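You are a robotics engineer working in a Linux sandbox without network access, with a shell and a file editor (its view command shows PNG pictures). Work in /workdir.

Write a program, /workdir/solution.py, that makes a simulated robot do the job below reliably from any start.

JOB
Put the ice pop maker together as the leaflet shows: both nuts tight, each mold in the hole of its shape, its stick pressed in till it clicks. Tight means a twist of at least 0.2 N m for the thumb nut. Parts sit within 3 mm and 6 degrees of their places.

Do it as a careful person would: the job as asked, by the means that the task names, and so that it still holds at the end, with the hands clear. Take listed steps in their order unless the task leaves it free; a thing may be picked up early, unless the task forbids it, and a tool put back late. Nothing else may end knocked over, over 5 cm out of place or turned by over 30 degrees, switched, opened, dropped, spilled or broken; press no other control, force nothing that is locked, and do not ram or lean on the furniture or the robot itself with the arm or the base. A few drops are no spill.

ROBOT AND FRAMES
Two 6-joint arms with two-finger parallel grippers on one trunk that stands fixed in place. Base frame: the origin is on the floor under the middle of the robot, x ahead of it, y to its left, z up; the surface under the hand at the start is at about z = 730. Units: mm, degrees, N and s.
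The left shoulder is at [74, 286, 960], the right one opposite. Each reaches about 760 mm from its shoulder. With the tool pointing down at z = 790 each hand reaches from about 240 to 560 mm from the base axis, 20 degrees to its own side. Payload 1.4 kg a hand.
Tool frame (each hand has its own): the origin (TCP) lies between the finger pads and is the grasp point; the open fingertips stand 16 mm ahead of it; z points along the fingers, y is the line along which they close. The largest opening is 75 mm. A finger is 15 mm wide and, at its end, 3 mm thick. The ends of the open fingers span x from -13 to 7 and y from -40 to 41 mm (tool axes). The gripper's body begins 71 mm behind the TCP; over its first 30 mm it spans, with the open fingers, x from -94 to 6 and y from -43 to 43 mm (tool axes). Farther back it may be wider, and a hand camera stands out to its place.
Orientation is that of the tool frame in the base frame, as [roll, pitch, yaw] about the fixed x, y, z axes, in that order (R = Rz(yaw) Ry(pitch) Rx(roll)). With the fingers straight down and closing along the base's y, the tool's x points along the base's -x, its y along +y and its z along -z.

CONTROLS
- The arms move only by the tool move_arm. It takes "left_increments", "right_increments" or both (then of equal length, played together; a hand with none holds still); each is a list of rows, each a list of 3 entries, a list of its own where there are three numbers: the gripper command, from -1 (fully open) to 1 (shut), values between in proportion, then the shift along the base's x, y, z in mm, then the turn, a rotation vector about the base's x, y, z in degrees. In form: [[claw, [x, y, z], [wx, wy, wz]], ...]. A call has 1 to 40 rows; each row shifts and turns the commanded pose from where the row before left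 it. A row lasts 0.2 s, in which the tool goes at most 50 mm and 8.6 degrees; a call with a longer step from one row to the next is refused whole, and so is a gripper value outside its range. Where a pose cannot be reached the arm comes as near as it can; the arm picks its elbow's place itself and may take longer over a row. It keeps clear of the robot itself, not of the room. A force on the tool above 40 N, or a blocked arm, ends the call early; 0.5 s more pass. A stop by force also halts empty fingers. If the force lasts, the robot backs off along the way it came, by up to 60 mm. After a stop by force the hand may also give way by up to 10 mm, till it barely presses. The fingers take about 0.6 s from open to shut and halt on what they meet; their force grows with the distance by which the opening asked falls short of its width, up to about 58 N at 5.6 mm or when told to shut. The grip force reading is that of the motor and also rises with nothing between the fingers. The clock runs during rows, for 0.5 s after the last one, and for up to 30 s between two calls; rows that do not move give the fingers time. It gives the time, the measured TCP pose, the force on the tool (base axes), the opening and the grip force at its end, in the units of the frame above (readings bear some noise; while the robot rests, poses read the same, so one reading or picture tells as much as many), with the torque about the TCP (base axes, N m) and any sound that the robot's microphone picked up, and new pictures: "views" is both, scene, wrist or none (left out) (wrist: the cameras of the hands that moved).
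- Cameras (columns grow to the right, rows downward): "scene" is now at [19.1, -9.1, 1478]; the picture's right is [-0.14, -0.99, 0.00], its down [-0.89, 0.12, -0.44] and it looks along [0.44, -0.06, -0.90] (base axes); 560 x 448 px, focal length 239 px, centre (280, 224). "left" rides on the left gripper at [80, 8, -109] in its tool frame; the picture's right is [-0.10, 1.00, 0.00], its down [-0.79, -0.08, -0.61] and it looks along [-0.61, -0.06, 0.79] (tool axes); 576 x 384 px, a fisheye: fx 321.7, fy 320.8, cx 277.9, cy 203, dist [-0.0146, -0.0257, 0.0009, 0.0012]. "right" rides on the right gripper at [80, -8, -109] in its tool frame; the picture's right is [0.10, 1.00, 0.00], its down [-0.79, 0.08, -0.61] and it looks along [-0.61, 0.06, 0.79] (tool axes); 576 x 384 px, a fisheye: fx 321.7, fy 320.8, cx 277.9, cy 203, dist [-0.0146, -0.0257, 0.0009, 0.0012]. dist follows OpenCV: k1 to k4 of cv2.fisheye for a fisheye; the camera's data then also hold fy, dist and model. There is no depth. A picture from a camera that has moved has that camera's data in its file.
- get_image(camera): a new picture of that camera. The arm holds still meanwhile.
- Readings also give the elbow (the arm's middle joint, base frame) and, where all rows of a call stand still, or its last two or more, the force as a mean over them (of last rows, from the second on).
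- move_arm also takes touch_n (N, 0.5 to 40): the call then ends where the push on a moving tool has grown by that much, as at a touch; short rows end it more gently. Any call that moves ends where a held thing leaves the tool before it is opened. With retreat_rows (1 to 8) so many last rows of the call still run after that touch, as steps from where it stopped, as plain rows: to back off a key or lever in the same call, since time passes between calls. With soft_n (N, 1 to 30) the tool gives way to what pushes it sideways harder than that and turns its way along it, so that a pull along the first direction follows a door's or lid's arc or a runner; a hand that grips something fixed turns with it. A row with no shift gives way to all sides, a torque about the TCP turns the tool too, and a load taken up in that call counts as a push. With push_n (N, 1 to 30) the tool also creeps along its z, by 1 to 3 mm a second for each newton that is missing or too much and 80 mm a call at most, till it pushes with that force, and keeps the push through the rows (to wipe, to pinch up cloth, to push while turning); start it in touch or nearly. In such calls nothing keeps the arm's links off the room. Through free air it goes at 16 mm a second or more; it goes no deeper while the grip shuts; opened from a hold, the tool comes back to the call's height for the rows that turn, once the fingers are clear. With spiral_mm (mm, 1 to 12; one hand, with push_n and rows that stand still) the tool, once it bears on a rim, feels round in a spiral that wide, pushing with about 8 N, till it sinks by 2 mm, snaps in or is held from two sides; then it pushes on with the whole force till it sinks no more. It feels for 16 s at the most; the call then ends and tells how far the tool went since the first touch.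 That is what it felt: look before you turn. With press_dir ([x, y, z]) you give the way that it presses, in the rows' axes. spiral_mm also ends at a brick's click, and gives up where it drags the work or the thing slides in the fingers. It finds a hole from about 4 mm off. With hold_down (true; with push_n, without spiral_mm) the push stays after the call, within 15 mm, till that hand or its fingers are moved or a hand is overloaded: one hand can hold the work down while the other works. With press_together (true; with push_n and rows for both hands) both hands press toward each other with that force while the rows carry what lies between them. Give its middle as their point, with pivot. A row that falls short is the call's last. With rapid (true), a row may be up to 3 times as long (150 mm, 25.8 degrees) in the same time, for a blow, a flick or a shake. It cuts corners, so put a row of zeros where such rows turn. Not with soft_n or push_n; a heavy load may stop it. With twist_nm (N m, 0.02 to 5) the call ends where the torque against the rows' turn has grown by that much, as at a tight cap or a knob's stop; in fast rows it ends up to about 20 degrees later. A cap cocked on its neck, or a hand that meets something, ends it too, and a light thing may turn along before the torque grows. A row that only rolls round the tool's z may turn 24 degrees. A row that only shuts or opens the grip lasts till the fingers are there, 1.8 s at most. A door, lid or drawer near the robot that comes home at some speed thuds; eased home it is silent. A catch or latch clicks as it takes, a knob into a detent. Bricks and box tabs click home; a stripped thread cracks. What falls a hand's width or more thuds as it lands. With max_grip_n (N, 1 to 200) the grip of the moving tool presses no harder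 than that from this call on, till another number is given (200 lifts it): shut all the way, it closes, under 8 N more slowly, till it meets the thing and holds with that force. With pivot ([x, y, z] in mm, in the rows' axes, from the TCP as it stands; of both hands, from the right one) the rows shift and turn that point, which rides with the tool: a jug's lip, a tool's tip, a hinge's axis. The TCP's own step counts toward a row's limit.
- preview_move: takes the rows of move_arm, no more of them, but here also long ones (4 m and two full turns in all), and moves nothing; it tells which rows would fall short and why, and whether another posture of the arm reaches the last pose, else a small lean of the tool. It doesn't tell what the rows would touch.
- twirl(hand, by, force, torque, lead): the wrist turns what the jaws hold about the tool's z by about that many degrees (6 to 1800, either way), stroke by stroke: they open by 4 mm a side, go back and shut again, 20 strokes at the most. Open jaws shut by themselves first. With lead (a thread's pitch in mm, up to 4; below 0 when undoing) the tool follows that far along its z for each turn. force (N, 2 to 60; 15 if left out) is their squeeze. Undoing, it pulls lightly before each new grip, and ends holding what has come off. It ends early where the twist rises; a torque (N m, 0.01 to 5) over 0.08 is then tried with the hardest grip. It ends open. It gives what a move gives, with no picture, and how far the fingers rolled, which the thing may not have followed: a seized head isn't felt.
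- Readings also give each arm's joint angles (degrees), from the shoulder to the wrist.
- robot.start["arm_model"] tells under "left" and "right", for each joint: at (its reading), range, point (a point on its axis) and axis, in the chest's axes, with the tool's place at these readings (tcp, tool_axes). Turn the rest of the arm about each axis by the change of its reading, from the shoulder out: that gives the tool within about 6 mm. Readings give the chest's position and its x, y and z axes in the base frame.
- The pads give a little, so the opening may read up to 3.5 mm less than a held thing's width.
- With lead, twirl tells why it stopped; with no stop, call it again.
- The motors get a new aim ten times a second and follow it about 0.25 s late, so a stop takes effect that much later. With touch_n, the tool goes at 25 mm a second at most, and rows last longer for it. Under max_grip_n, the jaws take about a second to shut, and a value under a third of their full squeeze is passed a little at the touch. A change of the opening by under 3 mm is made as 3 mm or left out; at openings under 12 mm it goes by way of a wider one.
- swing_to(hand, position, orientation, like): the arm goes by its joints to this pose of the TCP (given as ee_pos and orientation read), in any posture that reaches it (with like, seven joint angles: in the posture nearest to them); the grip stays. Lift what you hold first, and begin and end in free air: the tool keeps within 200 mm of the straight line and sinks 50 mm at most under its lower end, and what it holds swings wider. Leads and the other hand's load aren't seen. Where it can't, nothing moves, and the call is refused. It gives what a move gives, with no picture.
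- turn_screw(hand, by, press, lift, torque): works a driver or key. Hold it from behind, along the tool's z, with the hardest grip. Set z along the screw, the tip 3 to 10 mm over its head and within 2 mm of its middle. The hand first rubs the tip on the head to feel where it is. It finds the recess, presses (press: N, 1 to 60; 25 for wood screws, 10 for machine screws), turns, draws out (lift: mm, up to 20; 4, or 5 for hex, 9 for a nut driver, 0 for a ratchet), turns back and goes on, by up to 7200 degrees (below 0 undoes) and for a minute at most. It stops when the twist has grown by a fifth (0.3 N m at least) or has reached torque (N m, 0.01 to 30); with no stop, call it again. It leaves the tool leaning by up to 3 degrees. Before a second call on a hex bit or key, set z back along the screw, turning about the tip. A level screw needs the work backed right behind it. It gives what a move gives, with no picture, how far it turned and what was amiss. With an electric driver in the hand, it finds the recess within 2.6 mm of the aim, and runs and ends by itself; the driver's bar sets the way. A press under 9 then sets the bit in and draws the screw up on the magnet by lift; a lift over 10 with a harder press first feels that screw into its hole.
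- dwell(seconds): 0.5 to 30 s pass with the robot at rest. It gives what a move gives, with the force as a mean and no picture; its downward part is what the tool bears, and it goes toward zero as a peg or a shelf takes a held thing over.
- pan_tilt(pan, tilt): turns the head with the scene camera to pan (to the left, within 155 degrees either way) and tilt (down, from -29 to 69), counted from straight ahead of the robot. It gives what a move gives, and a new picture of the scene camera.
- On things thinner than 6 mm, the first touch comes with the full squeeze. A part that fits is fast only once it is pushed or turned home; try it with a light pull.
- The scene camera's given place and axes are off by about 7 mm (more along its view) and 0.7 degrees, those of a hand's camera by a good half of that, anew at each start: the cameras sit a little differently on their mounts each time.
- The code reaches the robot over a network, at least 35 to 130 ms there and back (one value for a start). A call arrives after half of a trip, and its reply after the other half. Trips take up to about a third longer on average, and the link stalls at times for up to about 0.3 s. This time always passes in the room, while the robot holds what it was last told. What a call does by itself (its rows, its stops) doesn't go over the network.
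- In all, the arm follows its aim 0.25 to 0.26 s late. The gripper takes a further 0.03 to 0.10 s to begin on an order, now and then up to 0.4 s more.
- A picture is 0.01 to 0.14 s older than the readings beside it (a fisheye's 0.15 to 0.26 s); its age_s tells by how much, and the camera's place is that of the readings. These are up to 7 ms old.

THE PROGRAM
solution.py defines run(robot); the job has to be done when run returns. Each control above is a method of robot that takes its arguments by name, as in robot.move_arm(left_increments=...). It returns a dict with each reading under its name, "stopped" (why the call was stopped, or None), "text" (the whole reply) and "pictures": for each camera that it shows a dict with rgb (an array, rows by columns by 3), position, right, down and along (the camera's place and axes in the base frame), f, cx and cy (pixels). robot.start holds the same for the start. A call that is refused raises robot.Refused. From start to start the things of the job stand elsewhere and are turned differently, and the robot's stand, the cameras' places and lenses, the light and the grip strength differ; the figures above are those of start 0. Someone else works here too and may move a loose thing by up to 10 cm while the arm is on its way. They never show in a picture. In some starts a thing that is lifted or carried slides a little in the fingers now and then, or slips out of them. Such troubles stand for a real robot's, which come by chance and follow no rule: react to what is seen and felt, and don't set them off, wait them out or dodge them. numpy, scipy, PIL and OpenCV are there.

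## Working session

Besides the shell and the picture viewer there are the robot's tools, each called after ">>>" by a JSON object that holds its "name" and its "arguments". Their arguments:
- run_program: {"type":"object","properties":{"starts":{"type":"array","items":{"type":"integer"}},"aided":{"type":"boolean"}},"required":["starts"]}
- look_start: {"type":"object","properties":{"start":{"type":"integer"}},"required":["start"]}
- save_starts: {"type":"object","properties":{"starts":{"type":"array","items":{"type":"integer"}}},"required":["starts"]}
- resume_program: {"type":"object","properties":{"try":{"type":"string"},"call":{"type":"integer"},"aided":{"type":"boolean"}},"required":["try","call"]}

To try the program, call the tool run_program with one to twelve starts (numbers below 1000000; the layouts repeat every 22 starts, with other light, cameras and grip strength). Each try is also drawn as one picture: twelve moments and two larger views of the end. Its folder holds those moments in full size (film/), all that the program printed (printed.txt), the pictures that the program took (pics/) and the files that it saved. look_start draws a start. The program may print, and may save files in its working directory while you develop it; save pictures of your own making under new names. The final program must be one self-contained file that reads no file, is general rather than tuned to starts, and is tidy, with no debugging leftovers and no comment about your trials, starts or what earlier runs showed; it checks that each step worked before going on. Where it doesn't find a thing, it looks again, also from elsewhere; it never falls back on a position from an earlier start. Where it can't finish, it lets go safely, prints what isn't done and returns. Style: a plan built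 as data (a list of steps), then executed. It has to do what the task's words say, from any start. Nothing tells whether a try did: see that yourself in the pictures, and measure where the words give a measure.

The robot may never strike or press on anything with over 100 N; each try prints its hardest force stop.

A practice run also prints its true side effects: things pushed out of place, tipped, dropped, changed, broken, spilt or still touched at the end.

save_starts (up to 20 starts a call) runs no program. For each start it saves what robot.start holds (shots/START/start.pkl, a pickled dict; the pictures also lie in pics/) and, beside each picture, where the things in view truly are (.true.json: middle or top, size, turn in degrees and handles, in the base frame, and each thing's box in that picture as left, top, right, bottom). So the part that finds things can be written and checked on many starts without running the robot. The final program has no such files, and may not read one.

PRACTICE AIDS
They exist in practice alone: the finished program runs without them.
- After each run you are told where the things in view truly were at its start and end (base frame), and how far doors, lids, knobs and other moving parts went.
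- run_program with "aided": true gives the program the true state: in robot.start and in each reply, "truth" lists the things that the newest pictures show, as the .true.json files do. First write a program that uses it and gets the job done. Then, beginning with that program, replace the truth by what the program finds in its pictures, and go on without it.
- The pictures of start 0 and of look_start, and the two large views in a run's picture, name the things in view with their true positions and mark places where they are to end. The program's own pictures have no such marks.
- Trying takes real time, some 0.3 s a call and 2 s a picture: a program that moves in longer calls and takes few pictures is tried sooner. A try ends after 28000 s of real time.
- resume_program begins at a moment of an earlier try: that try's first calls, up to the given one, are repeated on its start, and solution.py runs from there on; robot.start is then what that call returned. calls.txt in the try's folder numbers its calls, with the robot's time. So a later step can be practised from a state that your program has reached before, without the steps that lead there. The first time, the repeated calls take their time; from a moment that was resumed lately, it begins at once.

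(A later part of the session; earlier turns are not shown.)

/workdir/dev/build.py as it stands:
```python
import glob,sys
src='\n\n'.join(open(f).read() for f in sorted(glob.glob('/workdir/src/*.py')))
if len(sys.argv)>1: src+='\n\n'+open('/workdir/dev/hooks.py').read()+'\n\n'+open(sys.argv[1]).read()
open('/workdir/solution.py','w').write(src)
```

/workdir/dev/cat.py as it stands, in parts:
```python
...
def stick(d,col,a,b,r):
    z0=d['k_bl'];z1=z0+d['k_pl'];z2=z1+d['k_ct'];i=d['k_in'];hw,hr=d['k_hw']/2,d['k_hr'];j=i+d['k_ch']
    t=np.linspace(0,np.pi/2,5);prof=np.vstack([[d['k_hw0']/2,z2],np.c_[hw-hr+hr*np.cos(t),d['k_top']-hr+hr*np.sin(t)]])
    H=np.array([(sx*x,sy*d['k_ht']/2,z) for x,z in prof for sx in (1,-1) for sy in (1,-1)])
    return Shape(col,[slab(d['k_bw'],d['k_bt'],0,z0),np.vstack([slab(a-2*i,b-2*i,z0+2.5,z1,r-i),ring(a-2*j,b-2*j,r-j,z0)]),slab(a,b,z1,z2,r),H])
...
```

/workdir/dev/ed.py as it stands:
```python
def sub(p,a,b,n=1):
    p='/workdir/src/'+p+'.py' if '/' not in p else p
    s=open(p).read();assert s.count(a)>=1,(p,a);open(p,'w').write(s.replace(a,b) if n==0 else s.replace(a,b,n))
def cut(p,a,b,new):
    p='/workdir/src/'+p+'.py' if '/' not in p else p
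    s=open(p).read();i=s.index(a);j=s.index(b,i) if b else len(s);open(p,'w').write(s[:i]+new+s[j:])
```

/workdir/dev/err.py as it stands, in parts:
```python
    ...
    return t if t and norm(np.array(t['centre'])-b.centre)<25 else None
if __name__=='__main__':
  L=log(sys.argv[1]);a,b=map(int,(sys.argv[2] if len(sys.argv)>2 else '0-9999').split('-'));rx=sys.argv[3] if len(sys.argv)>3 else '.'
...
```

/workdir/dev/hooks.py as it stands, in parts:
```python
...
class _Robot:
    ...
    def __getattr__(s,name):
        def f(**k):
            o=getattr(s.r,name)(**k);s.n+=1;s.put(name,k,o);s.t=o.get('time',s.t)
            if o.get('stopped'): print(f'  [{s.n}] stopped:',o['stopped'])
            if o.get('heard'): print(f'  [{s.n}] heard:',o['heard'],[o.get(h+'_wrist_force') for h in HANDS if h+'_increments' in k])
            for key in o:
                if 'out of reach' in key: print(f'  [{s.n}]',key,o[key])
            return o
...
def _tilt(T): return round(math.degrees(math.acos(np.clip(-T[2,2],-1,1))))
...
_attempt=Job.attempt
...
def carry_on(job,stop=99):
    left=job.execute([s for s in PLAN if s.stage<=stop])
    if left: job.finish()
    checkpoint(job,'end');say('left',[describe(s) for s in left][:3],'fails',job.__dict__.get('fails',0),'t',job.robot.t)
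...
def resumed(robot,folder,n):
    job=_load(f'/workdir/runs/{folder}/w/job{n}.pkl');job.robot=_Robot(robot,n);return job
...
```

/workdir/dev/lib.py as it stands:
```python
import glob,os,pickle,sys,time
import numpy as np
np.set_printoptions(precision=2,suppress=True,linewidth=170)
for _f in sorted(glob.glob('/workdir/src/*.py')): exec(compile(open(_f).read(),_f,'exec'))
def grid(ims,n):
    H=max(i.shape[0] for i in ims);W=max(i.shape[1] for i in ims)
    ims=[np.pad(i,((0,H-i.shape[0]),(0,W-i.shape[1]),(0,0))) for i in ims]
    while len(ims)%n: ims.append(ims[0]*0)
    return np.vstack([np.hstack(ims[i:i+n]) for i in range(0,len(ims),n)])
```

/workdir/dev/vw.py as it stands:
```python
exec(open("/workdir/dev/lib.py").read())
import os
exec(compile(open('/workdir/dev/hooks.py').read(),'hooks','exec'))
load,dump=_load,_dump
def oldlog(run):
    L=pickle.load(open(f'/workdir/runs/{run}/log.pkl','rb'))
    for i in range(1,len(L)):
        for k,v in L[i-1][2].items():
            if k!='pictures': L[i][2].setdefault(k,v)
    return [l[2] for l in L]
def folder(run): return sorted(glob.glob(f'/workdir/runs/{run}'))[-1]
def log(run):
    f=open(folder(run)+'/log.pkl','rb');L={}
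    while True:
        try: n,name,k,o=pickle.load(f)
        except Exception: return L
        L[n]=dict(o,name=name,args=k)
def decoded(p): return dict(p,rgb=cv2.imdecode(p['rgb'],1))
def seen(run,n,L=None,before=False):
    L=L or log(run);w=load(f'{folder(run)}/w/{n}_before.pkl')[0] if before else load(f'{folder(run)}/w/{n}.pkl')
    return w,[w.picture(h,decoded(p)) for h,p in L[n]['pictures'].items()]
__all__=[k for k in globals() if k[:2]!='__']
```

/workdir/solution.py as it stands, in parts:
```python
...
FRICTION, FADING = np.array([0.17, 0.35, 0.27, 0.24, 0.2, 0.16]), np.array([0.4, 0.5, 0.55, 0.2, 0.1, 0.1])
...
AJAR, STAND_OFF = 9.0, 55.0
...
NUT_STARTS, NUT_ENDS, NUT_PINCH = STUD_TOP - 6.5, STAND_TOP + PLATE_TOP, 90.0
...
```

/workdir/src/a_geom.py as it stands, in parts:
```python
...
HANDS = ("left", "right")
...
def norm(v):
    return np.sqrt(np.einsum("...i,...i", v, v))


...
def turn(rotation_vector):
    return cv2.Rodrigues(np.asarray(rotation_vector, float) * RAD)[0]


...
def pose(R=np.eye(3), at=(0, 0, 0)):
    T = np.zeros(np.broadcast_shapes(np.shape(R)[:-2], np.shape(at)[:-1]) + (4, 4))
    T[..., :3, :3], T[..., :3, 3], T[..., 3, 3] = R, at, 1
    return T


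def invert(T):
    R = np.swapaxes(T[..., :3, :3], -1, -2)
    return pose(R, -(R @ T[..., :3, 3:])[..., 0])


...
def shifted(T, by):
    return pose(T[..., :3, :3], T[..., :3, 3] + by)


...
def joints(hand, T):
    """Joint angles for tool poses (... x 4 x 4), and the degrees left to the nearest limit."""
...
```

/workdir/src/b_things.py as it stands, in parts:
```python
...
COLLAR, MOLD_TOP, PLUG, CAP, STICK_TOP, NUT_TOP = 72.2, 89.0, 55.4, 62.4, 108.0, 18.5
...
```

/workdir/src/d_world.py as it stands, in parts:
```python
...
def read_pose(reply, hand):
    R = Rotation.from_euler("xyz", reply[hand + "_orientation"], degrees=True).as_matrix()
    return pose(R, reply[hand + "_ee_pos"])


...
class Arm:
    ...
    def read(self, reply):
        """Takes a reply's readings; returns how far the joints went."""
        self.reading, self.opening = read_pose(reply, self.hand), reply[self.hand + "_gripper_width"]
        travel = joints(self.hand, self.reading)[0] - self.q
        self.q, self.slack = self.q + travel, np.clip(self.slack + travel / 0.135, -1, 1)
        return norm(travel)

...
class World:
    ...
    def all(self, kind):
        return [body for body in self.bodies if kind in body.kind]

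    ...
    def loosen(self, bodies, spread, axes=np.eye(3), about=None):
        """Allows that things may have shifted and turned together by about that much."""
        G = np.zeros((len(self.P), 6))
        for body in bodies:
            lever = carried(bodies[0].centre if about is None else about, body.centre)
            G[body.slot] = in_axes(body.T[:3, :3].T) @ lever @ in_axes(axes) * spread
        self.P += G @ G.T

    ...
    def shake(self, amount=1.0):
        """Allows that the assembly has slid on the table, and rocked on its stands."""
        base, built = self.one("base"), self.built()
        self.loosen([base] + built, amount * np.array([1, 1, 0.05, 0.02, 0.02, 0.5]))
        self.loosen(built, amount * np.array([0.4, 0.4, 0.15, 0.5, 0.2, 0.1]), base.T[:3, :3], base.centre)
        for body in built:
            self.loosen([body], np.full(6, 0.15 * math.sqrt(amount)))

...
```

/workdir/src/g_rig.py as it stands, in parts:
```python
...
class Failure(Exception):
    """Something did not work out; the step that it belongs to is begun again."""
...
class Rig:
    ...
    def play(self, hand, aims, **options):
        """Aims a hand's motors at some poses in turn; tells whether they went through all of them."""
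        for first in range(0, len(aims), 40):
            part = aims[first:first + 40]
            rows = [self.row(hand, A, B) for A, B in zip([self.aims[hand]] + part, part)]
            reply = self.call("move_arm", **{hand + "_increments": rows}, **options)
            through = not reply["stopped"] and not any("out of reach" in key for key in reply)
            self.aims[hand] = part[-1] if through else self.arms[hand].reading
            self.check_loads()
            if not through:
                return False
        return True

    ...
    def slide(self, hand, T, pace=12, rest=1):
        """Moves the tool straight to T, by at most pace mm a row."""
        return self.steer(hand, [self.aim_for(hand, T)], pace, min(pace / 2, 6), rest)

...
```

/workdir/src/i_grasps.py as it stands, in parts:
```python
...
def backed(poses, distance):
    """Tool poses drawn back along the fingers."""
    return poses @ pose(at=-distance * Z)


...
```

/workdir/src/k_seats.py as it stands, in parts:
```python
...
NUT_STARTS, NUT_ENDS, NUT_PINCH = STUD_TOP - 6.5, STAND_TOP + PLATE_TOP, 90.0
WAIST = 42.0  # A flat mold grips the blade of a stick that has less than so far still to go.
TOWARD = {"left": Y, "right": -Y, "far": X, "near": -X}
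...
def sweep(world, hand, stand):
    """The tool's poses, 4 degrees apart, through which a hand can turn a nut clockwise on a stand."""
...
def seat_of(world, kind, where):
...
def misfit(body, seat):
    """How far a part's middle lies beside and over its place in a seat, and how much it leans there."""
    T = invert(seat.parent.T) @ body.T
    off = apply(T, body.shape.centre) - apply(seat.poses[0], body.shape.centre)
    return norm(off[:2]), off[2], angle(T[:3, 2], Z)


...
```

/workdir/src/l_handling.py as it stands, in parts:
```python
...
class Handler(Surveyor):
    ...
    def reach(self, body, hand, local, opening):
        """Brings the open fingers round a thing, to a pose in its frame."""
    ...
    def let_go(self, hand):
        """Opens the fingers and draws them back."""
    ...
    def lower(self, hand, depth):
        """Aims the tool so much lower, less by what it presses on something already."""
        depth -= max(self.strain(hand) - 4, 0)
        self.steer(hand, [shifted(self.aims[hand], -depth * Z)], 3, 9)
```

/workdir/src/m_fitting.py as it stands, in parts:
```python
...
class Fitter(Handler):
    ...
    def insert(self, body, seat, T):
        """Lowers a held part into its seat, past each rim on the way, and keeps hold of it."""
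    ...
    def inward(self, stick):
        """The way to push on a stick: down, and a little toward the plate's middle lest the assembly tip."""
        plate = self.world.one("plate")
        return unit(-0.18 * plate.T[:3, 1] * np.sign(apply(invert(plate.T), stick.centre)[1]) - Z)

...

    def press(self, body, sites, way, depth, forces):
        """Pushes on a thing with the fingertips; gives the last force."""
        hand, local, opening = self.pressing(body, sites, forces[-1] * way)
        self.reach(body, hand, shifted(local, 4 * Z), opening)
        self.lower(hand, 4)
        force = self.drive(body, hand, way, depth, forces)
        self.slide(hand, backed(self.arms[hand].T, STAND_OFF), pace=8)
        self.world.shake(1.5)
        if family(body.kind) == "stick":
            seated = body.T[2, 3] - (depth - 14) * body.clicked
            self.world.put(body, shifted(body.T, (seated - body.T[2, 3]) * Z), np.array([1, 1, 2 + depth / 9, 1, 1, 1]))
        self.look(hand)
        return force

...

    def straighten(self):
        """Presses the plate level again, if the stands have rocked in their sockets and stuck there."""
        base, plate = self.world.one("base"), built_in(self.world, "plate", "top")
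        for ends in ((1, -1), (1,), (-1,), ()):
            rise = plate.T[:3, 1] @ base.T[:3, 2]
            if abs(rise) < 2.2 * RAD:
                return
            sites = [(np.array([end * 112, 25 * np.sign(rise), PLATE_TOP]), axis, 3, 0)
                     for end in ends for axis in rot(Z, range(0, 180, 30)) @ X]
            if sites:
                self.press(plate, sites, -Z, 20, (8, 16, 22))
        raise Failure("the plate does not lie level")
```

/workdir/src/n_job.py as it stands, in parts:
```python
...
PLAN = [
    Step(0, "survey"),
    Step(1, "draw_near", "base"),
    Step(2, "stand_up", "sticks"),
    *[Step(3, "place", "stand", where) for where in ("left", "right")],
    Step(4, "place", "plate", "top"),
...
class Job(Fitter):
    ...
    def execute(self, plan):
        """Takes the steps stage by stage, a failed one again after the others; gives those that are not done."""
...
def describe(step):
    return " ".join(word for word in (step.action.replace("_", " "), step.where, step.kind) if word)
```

```bash
cd /workdir/dev; python3 - <<'E'
from ed import *
cut('m_fitting','''    def press(self''','''    def straighten''','''    def press(self, body, sites, way, height, forces):
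        """Pushes with the fingertips on a thing that has so far still to go; gives the last force."""
        hand, local, opening = self.pressing(body, sites, forces[-1] * way)
        world, arm = self.world, self.arms[hand]
        self.reach(body, hand, shifted(local, 4 * Z), opening)
        self.lower(hand, 4)
        force = self.drive(body, hand, way, height + 14, forces)
        body.T = shifted(body.T, -np.clip((body.T @ local - arm.T)[2, 3], 0, height) * Z)
        self.slide(hand, backed(arm.T, STAND_OFF), pace=8)
        world.shake(1.5)
        world.loosen([body], np.array([0.5, 0.5, 2, 1, 1, 1]))
        self.look(hand)
        return force

    def press_home(self, stick, seat):
        """Pushes on a stick's cap at both sides of the handle until it clicks."""
        sites, height = [((CAP + 4) * Z, X, 27, 0), ((CAP + 4) * Z, Y, 17, 1)], max(misfit(stick, seat)[1], 0)
        forces = (6, 12, 17, 21, 25, 29, 33, 37) if height < 8 else (*range(0, 20, 2), 22, 26, 30, 34)
        force = self.press(stick, sites, self.inward(stick), height, forces)
        if not stick.clicked and (misfit(stick, seat)[1] > 0.8 or force < 29):
            raise Failure(f"the {stick.kind} does not click")

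''')
sub('m_fitting','self.press(plate, sites, -Z, 20, (8, 16, 22))','self.press(plate, sites, -Z, 0, (8, 16, 22))')
E
cat > dry.py <<'E'
# dry.py N...: the whole plan on a surveyed world with a kinematic robot and no pictures
from vw import *
import vw,io,contextlib
from vw import _hold,_tilt
class Fake:
    class Refused(Exception): pass
    def __init__(s,w):
        s.w=w;s.T={h:w.arms[h].reading for h in HANDS};s.op={h:75. for h in HANDS};s.n=0;s.t=0;s.width={h:0 for h in HANDS};s.start=s.reply()
    def reply(s,**k):
        o=dict(stopped=None,time=s.t,**k)
        for h in HANDS:
            o[h+'_ee_pos']=s.T[h][:3,3].tolist();o[h+'_orientation']=Rotation.from_matrix(s.T[h][:3,:3]).as_euler('xyz',degrees=True).tolist();o[h+'_gripper_width']=s.op[h];o[h+'_torque']=[0,0,.4];o[h+'_wrist_force']=[0,0,0]
        return o
    def move_arm(s,**k):
        s.n+=1;s.t+=.6
        for h in [h for h in HANDS if h+'_increments' in k]:
            for c,d,w in k[h+'_increments']:
                m=3 if k.get('rapid') else 1
                if norm(d)>50*m or norm(w)>8.6*m: raise s.Refused('long row')
                T=pose(turn(w)@s.T[h][:3,:3],s.T[h][:3,3]+d);s.t+=.2;s.op[h]=max((1-c)*37.5,s.width[h] if c>.99 else 0)
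                if joints(h,T)[1]<-8: print('   OUT OF REACH',joints(h,T)[0].round());return s.reply(**{'out of reach':1})
                s.T[h]=T
        return s.reply()
vw.FRICTION[:]=0
class Dry(Job):
    def __init__(s,w):
        s.robot=Fake(w);s.reply=s.robot.start;s.world=w;s.arms=w.arms;s.aims={h:a.reading for h,a in w.arms.items()};s.openings={h:75 for h in HANDS};s.looks={h:9 for h in HANDS};s.notes=[]
    def look(s,hand): return []
    def confirm(s,body,hand): pass
    def review(s): pass
    def survey(s,*_): pass
    def scan(s,*a,**k): return []
    def pinch(s,b,h):
        s.robot.width[h.hand]=h.width;s.notes.append(f'{h.hand[0]}w{h.width:.0f}t{_tilt(b.T@h.T)}c{h.cost:.1f}{"A" if h.askew else ""}');super().pinch(b,h)
    def put_down(s,b,T): s.notes.append('shelf');super().put_down(b,T);b.T=T
    def hand_over(s,b,l): s.notes.append('over');super().hand_over(b,l)
    def set_in(s,b,seat,T):
        hand=b.arm.hand;s.notes.append(f'>{seat.parent.kind[:4]} t{_tilt(seat.parent.T@T@invert(b.grip))}');s.insert(b,seat,T);s.slide(hand,seat.parent.T@T@invert(b.grip));s.let_go(hand);b.T=seat.parent.T@T
    def drive(s,b,hand,way,depth,forces):
        if not b.arm: b.clicked=True
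        else: s.slide(hand,shifted(s.arms[hand].T,-min(depth,misfit(b,seat_of(s.world,b.kind,min(s.world.all('flat mold'),key=lambda m:norm(m.centre-b.centre)).home))[1])*Z))
        return 20
    def pressing(s,*a):
        r=super().pressing(*a);s.notes.append(f'P{r[0][0]}t{_tilt(a[0].T@r[1])}');return r
    def screw_down(s,nut,seat,hand):
        s.notes.append(f'sweep{len(sweep(s.world,hand,seat.parent))}');s.let_go(hand);nut.T=seat.parent.T@pose(at=NUT_ENDS*Z)
    def attempt(s,step,count):
        s.notes=[];t=time.time();buf=io.StringIO()
        with contextlib.redirect_stdout(buf): r=vw._attempt(s,step,count)
        bad=[l for l in buf.getvalue().split('\n') if l and not l.startswith('  [')]
        line=f'{describe(step)}: {" ".join(s.notes)}'+(f' ({time.time()-t:.0f}s)' if time.time()-t>15 else '')
        costs=[float(x.split("c")[1].strip("A")) for x in s.notes if x[1]=='w' and 'c' in x]
        if VERBOSE or bad or max(costs+[0])>4.5: print(' ',line,'|',[b.split(': ')[-1][:60] for b in bad][:2] or '',flush=True)
        if not r and os.environ.get('DUMP'): dump(s.world,f'/tmp/fail{s.name}_{describe(step).replace(" ","_")}.pkl')
        return r
import vw as _v
VERBOSE=os.environ.get('V');_v.ATTEMPTS=int(os.environ.get('A',3))
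if __name__=='__main__':
  for n in sys.argv[1:]:
    w=load(f'worlds/{n}.pkl');job=Dry(w);job.name=n;job.done=[];t=time.time();print('layout',n,flush=True)
    left=job.execute(PLAN);print('  LEFT',[describe(s) for s in left][:6],f'cpu {time.time()-t:.0f} sim {job.robot.t:.0f}',flush=True)
E
export OMP_NUM_THREADS=1 OPENBLAS_NUM_THREADS=1; (V=1 python3 dry.py 0 > /tmp/d0.txt 2>&1 & V=1 python3 dry.py 17 > /tmp/d1.txt 2>&1; wait); cat /tmp/d0.txt /tmp/d1.txt | cut -c1-200
```

```text
layout 0
  survey:  | 
  draw near base:  | 
  stand up sticks:  (25s) | 
  place left stand: rw12t15c0.0 >base t15 | 
  place right stand: rw12t15c0.0 >base t15 | 
  place top plate: lw12t30c1.9 >base t30 | 
  screw right nut: rw25t1c0.3 sweep59 (17s) | 
  screw left nut: rw25t29c3.6A shelf lw25t0c1.1 sweep58 (28s) | 
  place far round mold: rw40t15c0.2 >plat t15 | 
  place far square mold: rw36t30c0.4 >plat t30 | 
  place far flat mold: lw26t30c0.1 >plat t30 | 
  place near round mold: lw40t15c0.1 >plat t15 | 
  place near square mold: lw36t30c0.2 >plat t30 | 
  place near flat mold: lw48t45c0.3 >plat t45 | 
  plug far round stick: rw44t5c4.2A over lw21t59c3.1 >roun t60 Prt10 (34s) | 
  plug far square stick: rw11t30c0.2 >squa t30 Prt15 (43s) | 
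  plug far flat stick: rw11t30c0.3 >flat t30 Prt20 | 
  plug near round stick: rw44t2c5.3A over lw11t73c0.8 >roun t30 Plt20 (17s) | 
  plug near square stick: lw10t42c2.9A over rw11t86c0.3 >squa t15 Prt20 (35s) | 
  plug near flat stick: rw10t3c0.6 over lw52t91c3.3 >flat t45 Prt20 | 
  inspect:  | 
  LEFT [] cpu 244 sim 813
layout 17
  survey:  | 
  draw near base:  | 
  stand up sticks:  (115s) | 
  place left stand: rw12t15c0.0 >base t15 | 
  place right stand: rw12t15c0.1 >base t15 | 
  place top plate: lw12t15c1.2 >base t15 | 
  screw right nut: rw25t3c0.2 sweep59 (17s) | 
  screw left nut: rw25t26c4.2A shelf lw25t0c0.6 sweep59 | 
  place far round mold: rw40t30c0.3 >plat t30 | 
  place far square mold: rw36t31c0.2 >plat t30 | 
  place far flat mold: lw48t15c0.3 >plat t15 | 
  place near round mold: lw40t15c0.2 >plat t15 | 
  place near square mold: lw36t15c0.0 >plat t15 | 
  place near flat mold: lw26t30c0.1 >plat t30 | 
  plug far round stick: rw11t15c0.1 >roun t15 Prt5 (25s) | 
  plug far square stick: rw11t14c2.7 over lw40t68c3.2 >squa t45 Prt10 (48s) | 
  plug far flat stick: rw11t30c0.2 >flat t30 Plt15 | 
  plug near round stick: rw3t14c4.3A over lw11t62c0.3 >roun t15 Plt20 (18s) | 
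  plug near square stick:  (31s) | ['no way is found to bring the square stick to its place']
  plug near square stick:  (27s) | ['no way is found to bring the square stick to its place']
  plug near flat stick: rw11t15c0.2 >flat t15 Prt20 | 
  plug near square stick:  (26s) | ['no way is found to bring the square stick to its place']
  LEFT ['plug near square stick', 'inspect'] cpu 345 sim 719
```

```bash
cd /workdir/dev; export OMP_NUM_THREADS=1 OPENBLAS_NUM_THREADS=1; nohup nice python3 dry.py 20 21 3 14 12 18 15 16 > /tmp/d1.txt 2>&1 &
cd /workdir; cat > dev/x23.py <<'E'
@guarded
def run(robot):
    carry_on(resumed(robot,'021_start0',617))
E
python3 dev/build.py dev/x23.py
```

```text
(no output)
```

>>> {"name": "resume_program", "arguments": {"try": "021_start0", "call": 617, "aided": true}}

```text
start 0: the program ran to its end; ended at 1817 s after 288 calls; force stops 0; side effects: none; picture: runs/027_start0/film.png
truly, at the start (base frame, mm): freezer base middle [440.0, -65.0, 747.0], turned -90.0 degrees; end stand middle [390.0, -450.0, 782.0], turned -90.0 degrees; end stand middle [485.0, -450.0, 782.0], turned -90.0 degrees; mold plate middle [390.0, 310.0, 761.0], turned 0.0 degrees; round mold middle [300.0, 200.0, 782.0], turned 0.0 degrees; round mold middle [300.0, 138.0, 782.0], turned 0.0 degrees; square mold middle [390.0, 200.0, 782.0], turned 0.0 degrees; square mold middle [390.0, 138.0, 782.0], turned 0.0 degrees; flat mold middle [480.0, 200.0, 782.0], turned 0.0 degrees; flat mold middle [480.0, 138.0, 782.0], turned 0.0 degrees; thumb nut middle [253.0, -460.0, 747.0], turned -173.0 degrees; thumb nut middle [247.0, -303.0, 747.0], turned -158.0 degrees; round pop stick middle [397.0, -408.0, 762.0], turned -39.0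 degrees; round pop stick middle [243.0, -398.0, 761.0], turned -180.0 degrees; square pop stick middle [465.0, -355.0, 800.0], turned -90.0 degrees; square pop stick middle [200.0, -249.0, 753.0], turned 176.0 degrees
truly, at the end (base frame, mm): freezer base middle [440.0, -65.0, 747.0], turned -90.0 degrees; end stand middle [440.0, -183.0, 794.0], turned -90.0 degrees; end stand middle [441.0, 53.0, 794.0], turned -91.0 degrees; mold plate middle [440.0, -64.0, 831.0], turned -90.0 degrees; round mold middle [397.0, 2.0, 797.0], turned -6.0 degrees; round mold middle [483.0, -131.0, 797.0], turned -90.0 degrees; square mold middle [397.0, -65.0, 797.0], turned -90.0 degrees; square mold middle [482.0, -65.0, 797.0], turned -90.0 degrees; flat mold middle [482.0, 2.0, 797.0], turned -90.0 degrees; flat mold middle [397.0, -130.0, 797.0], turned -91.0 degrees; thumb nut middle [440.0, -183.0, 834.0], turned 3.0 degrees; thumb nut middle [441.0, 53.0, 834.0], turned -6.0 degrees; round pop stick middle [397.0, 2.0, 834.0], turned 89.0 degrees; round pop stick middle [483.0, -131.0, 834.0], turned 89.0 degrees; square pop stick middle [482.0, -65.0, 834.0], turned 89.0 degrees; square pop stick middle [397.0, -65.0, 834.0], turned -90.0 degrees
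left [] fails 7 t 1816.8
```

```bash
cd /workdir; grep -v ' low \[' runs/027_start0/out.txt | cut -c1-170; cat /tmp/d1.txt | cut -c1-200
```

```text
== [617] t=0 cpu=1 plug far flat stick #0
  [617] pinch flat stick at [ 464. -271.  799.] right w11 z82 t30 c0.3 exit [ 0.  0. 70.]
  [623] pinch -> opening 11.1
  [628] take -> sup 0.83/78 off plan [-1.5 -0.2 -3.1 -0.5 -0.9 -0.6]
  [628] insert t29
  [657] drive -> flat stick depth 36 force 22 clicked False
  [673] heard: snap [[3.5, 0.2, 20.5]]
  [674] drive -> flat stick depth 17 force 22 clicked True
  [674] insert -> [ 0.6 -0.2  0.5]
  [678] set_in -> [ 0.5 -0.1  0.9] sup 0.81/49
== [678] t=1388.2 cpu=11 plug near round stick #0
  [678] pinch round stick at [ 396. -399.  762.] right w44 z64 t3 c5.4 askew exit [  4. -14.  59.]
plug near round stick, attempt 1: the round stick is not between the fingers
== [689] t=1420.0 cpu=23 plug near round stick #1
  [689] pinch round stick at [ 396. -399.  762.] right w44 z64 t3 c7.1 askew exit [  4. -14.  59.]
  [695] pinch -> opening 42.2
  [701] take -> sup 0.54/121 off plan [ -7.3 -15.6  -6.8   5.2   8.6 -16.7]
  [701] hand_over [411.  92. 898.]
  [703] pinch round stick at [410.  92. 899.] left w11 z100 t51 c1.5 exit None
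  [712] pinch -> opening 14.3
  [716] hand_over -> sup 0.89/79 off plan [-1.4  1.   1.5 -0.8 -0.2 -0.6]
  [716] insert t30
  [739] feel_for -> -3.0 [0.9, -1.4, 0.8]
  [740] insert -> [1.1 1.7 0.1]
  [744] set_in -> [0.4 2.2 0.3] sup 0.82/72
  [744] pressing -> left t20 w27.0
  [758] heard: snap [[-1.6, 0.1, 19.8]]
  [759] drive -> round stick depth 16 force 17 clicked True
  [761] press_home -> [0.1 0.3 0.6]
== [761] t=1550.6 cpu=42 plug near square stick #0
  [761] pinch square stick at [ 199. -241.  753.] left w10 z40 t42 c2.7 askew exit [ 0.  0. 25.]
  [769] pinch -> opening 9.4
  [772] take -> sup 0.92/35 off plan [ 0.8  0.4 -0.2 -6.9 -0.8 13. ]
  [772] hand_over [326.  92. 960.]
  [774] pinch square stick at [326.  92. 957.] right w11 z82 t86 c0.3 exit None
  [782] pinch -> opening 11.1
  [786] hand_over -> sup 0.79/59 off plan [-0.7  0.5 -0.2 -0.6 -0.7 -0.4]
  [786] insert t14
  [802] insert -> [1.  2.4 0.2]
  [806] set_in -> [1.6 2.9 0.7] sup 0.79/65
  [806] pressing -> right t16 w27.0
  [821] heard: snap [[-4.0, 0.9, 24.6]]
  [822] drive -> square stick depth 17 force 25 clicked True
  [824] press_home -> [0.6 1.3 1.4]
== [824] t=1677.6 cpu=71 plug near flat stick #0
  [824] pinch flat stick at [ 317. -450.  755.] right w10 z40 t3 c0.6 exit [ 0.  0. 25.]
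  [832] pinch -> opening 9.0
  [835] take -> sup 0.78/119 off plan [-1.6 -0.1  2.2  2.1  1.4  0.9]
  [835] hand_over [ 357. -119. 1050.]
  [837] pinch flat stick at [ 358. -121. 1047.] left w52 z64 t94 c3.3 exit None
  [844] pinch -> opening 51.4
  [848] hand_over -> sup 0.78/95 off plan [-1.4 -0.5 -2.   0.6 -0.2  0.3]
  [848] insert t45
  [876] drive -> flat stick depth 30 force 2 clicked False
  [890] heard: snap [[-2.7, -0.2, 16.7]]
  [891] drive -> flat stick depth 15 force 18 clicked True
  [891] insert -> [ 1.  -0.2  0.7]
  [895] set_in -> [0.8 0.2 0.4] sup 0.79/73
== [895] t=1791.9 cpu=84 inspect #0
== [905] t=1816.8 cpu=86 end
left [] fails 7 t 1816.8
layout 20
  plug near round stick: rw3t2c5.3A over lw11t76c0.3 >roun t15 Prt20 (20s) | 
  plug near square stick: rw11t44c6.2A >squa t60 Prt20 (18s) | 
  LEFT [] cpu 159 sim 792
layout 21
  screw left nut:  | ['no way is found to bring the nut to its place']
  screw left nut:  | ['no way is found to bring the nut to its place']
  screw left nut:  | ['no way is found to bring the nut to its place']
  LEFT ['screw left nut', 'place far round mold', 'place far square mold', 'place far flat mold', 'place near round mold', 'place near square mold'] cpu 69 sim 154
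layout 3
  stand up sticks: lw3t78c6.6A over rw11t88c0.2 >rack t15 (45s) | 
  LEFT [] cpu 122 sim 858
layout 14
  plug near round stick:  | ['no way is found to bring the round stick to its place']
  plug near round stick:  | ['no way is found to bring the round stick to its place']
  plug near flat stick: rw21t10c5.5A >flat t75 Prt20 | 
  plug near round stick:  | ['no way is found to bring the round stick to its place']
  LEFT ['plug near round stick', 'inspect'] cpu 102 sim 747
layout 12
  LEFT [] cpu 53 sim 743
layout 18
  LEFT [] cpu 93 sim 772
layout 15
  plug near flat stick: rw10t7c5.8A over lw52t79c1.0 over rw11t63c0.7 >flat t15 Prt20 (21s) | 
  LEFT [] cpu 88 sim 762
layout 16
  plug near square stick:  | ['no way is found to bring the square stick to its place']
  plug near square stick:  | ['no way is found to bring the square stick to its place']
  plug near square stick:  | ['no way is found to bring the square stick to its place']
  LEFT ['plug near square stick', 'inspect'] cpu 115 sim 747
```

View /workdir/runs/027_start0/film.png

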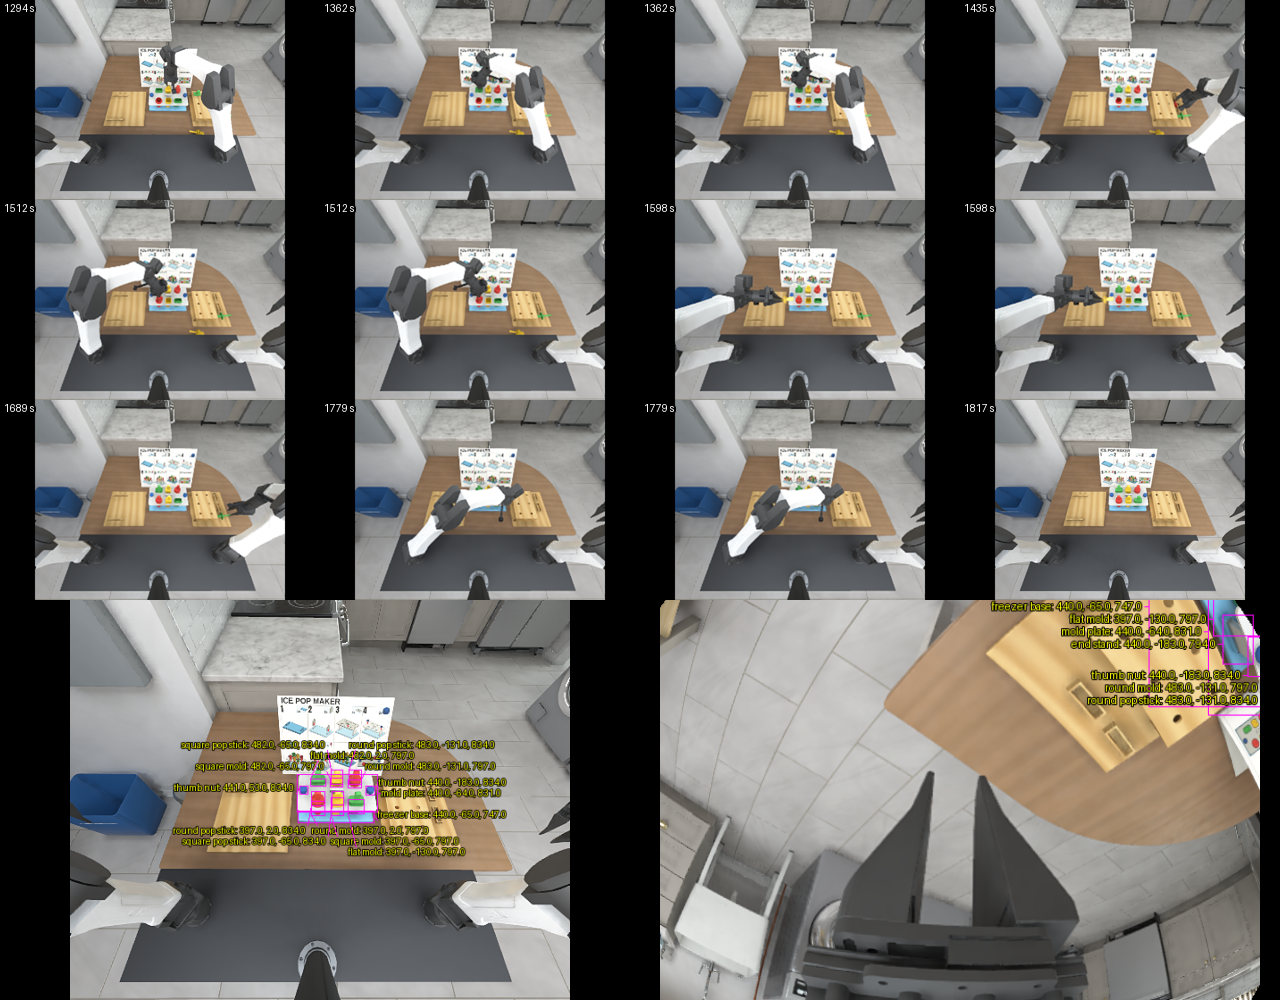

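```bash
cd /workdir; wc -l src/*.py; ls runs | tail -5
```

```text
   154 src/a_geom.py
   147 src/b_shapes.py
   101 src/b_things.py
   174 src/c_camera.py
   431 src/d_world.py
   184 src/e_find.py
   125 src/f_space.py
   201 src/g_rig.py
   156 src/h_survey.py
   114 src/i_grasps.py
   252 src/j_planner.py
    79 src/k_seats.py
   191 src/l_handling.py
   232 src/m_fitting.py
   196 src/n_job.py
     8 src/o_run.py
  2745 total
026_start17
026_start18
026_start19
026_start20
027_start0
```

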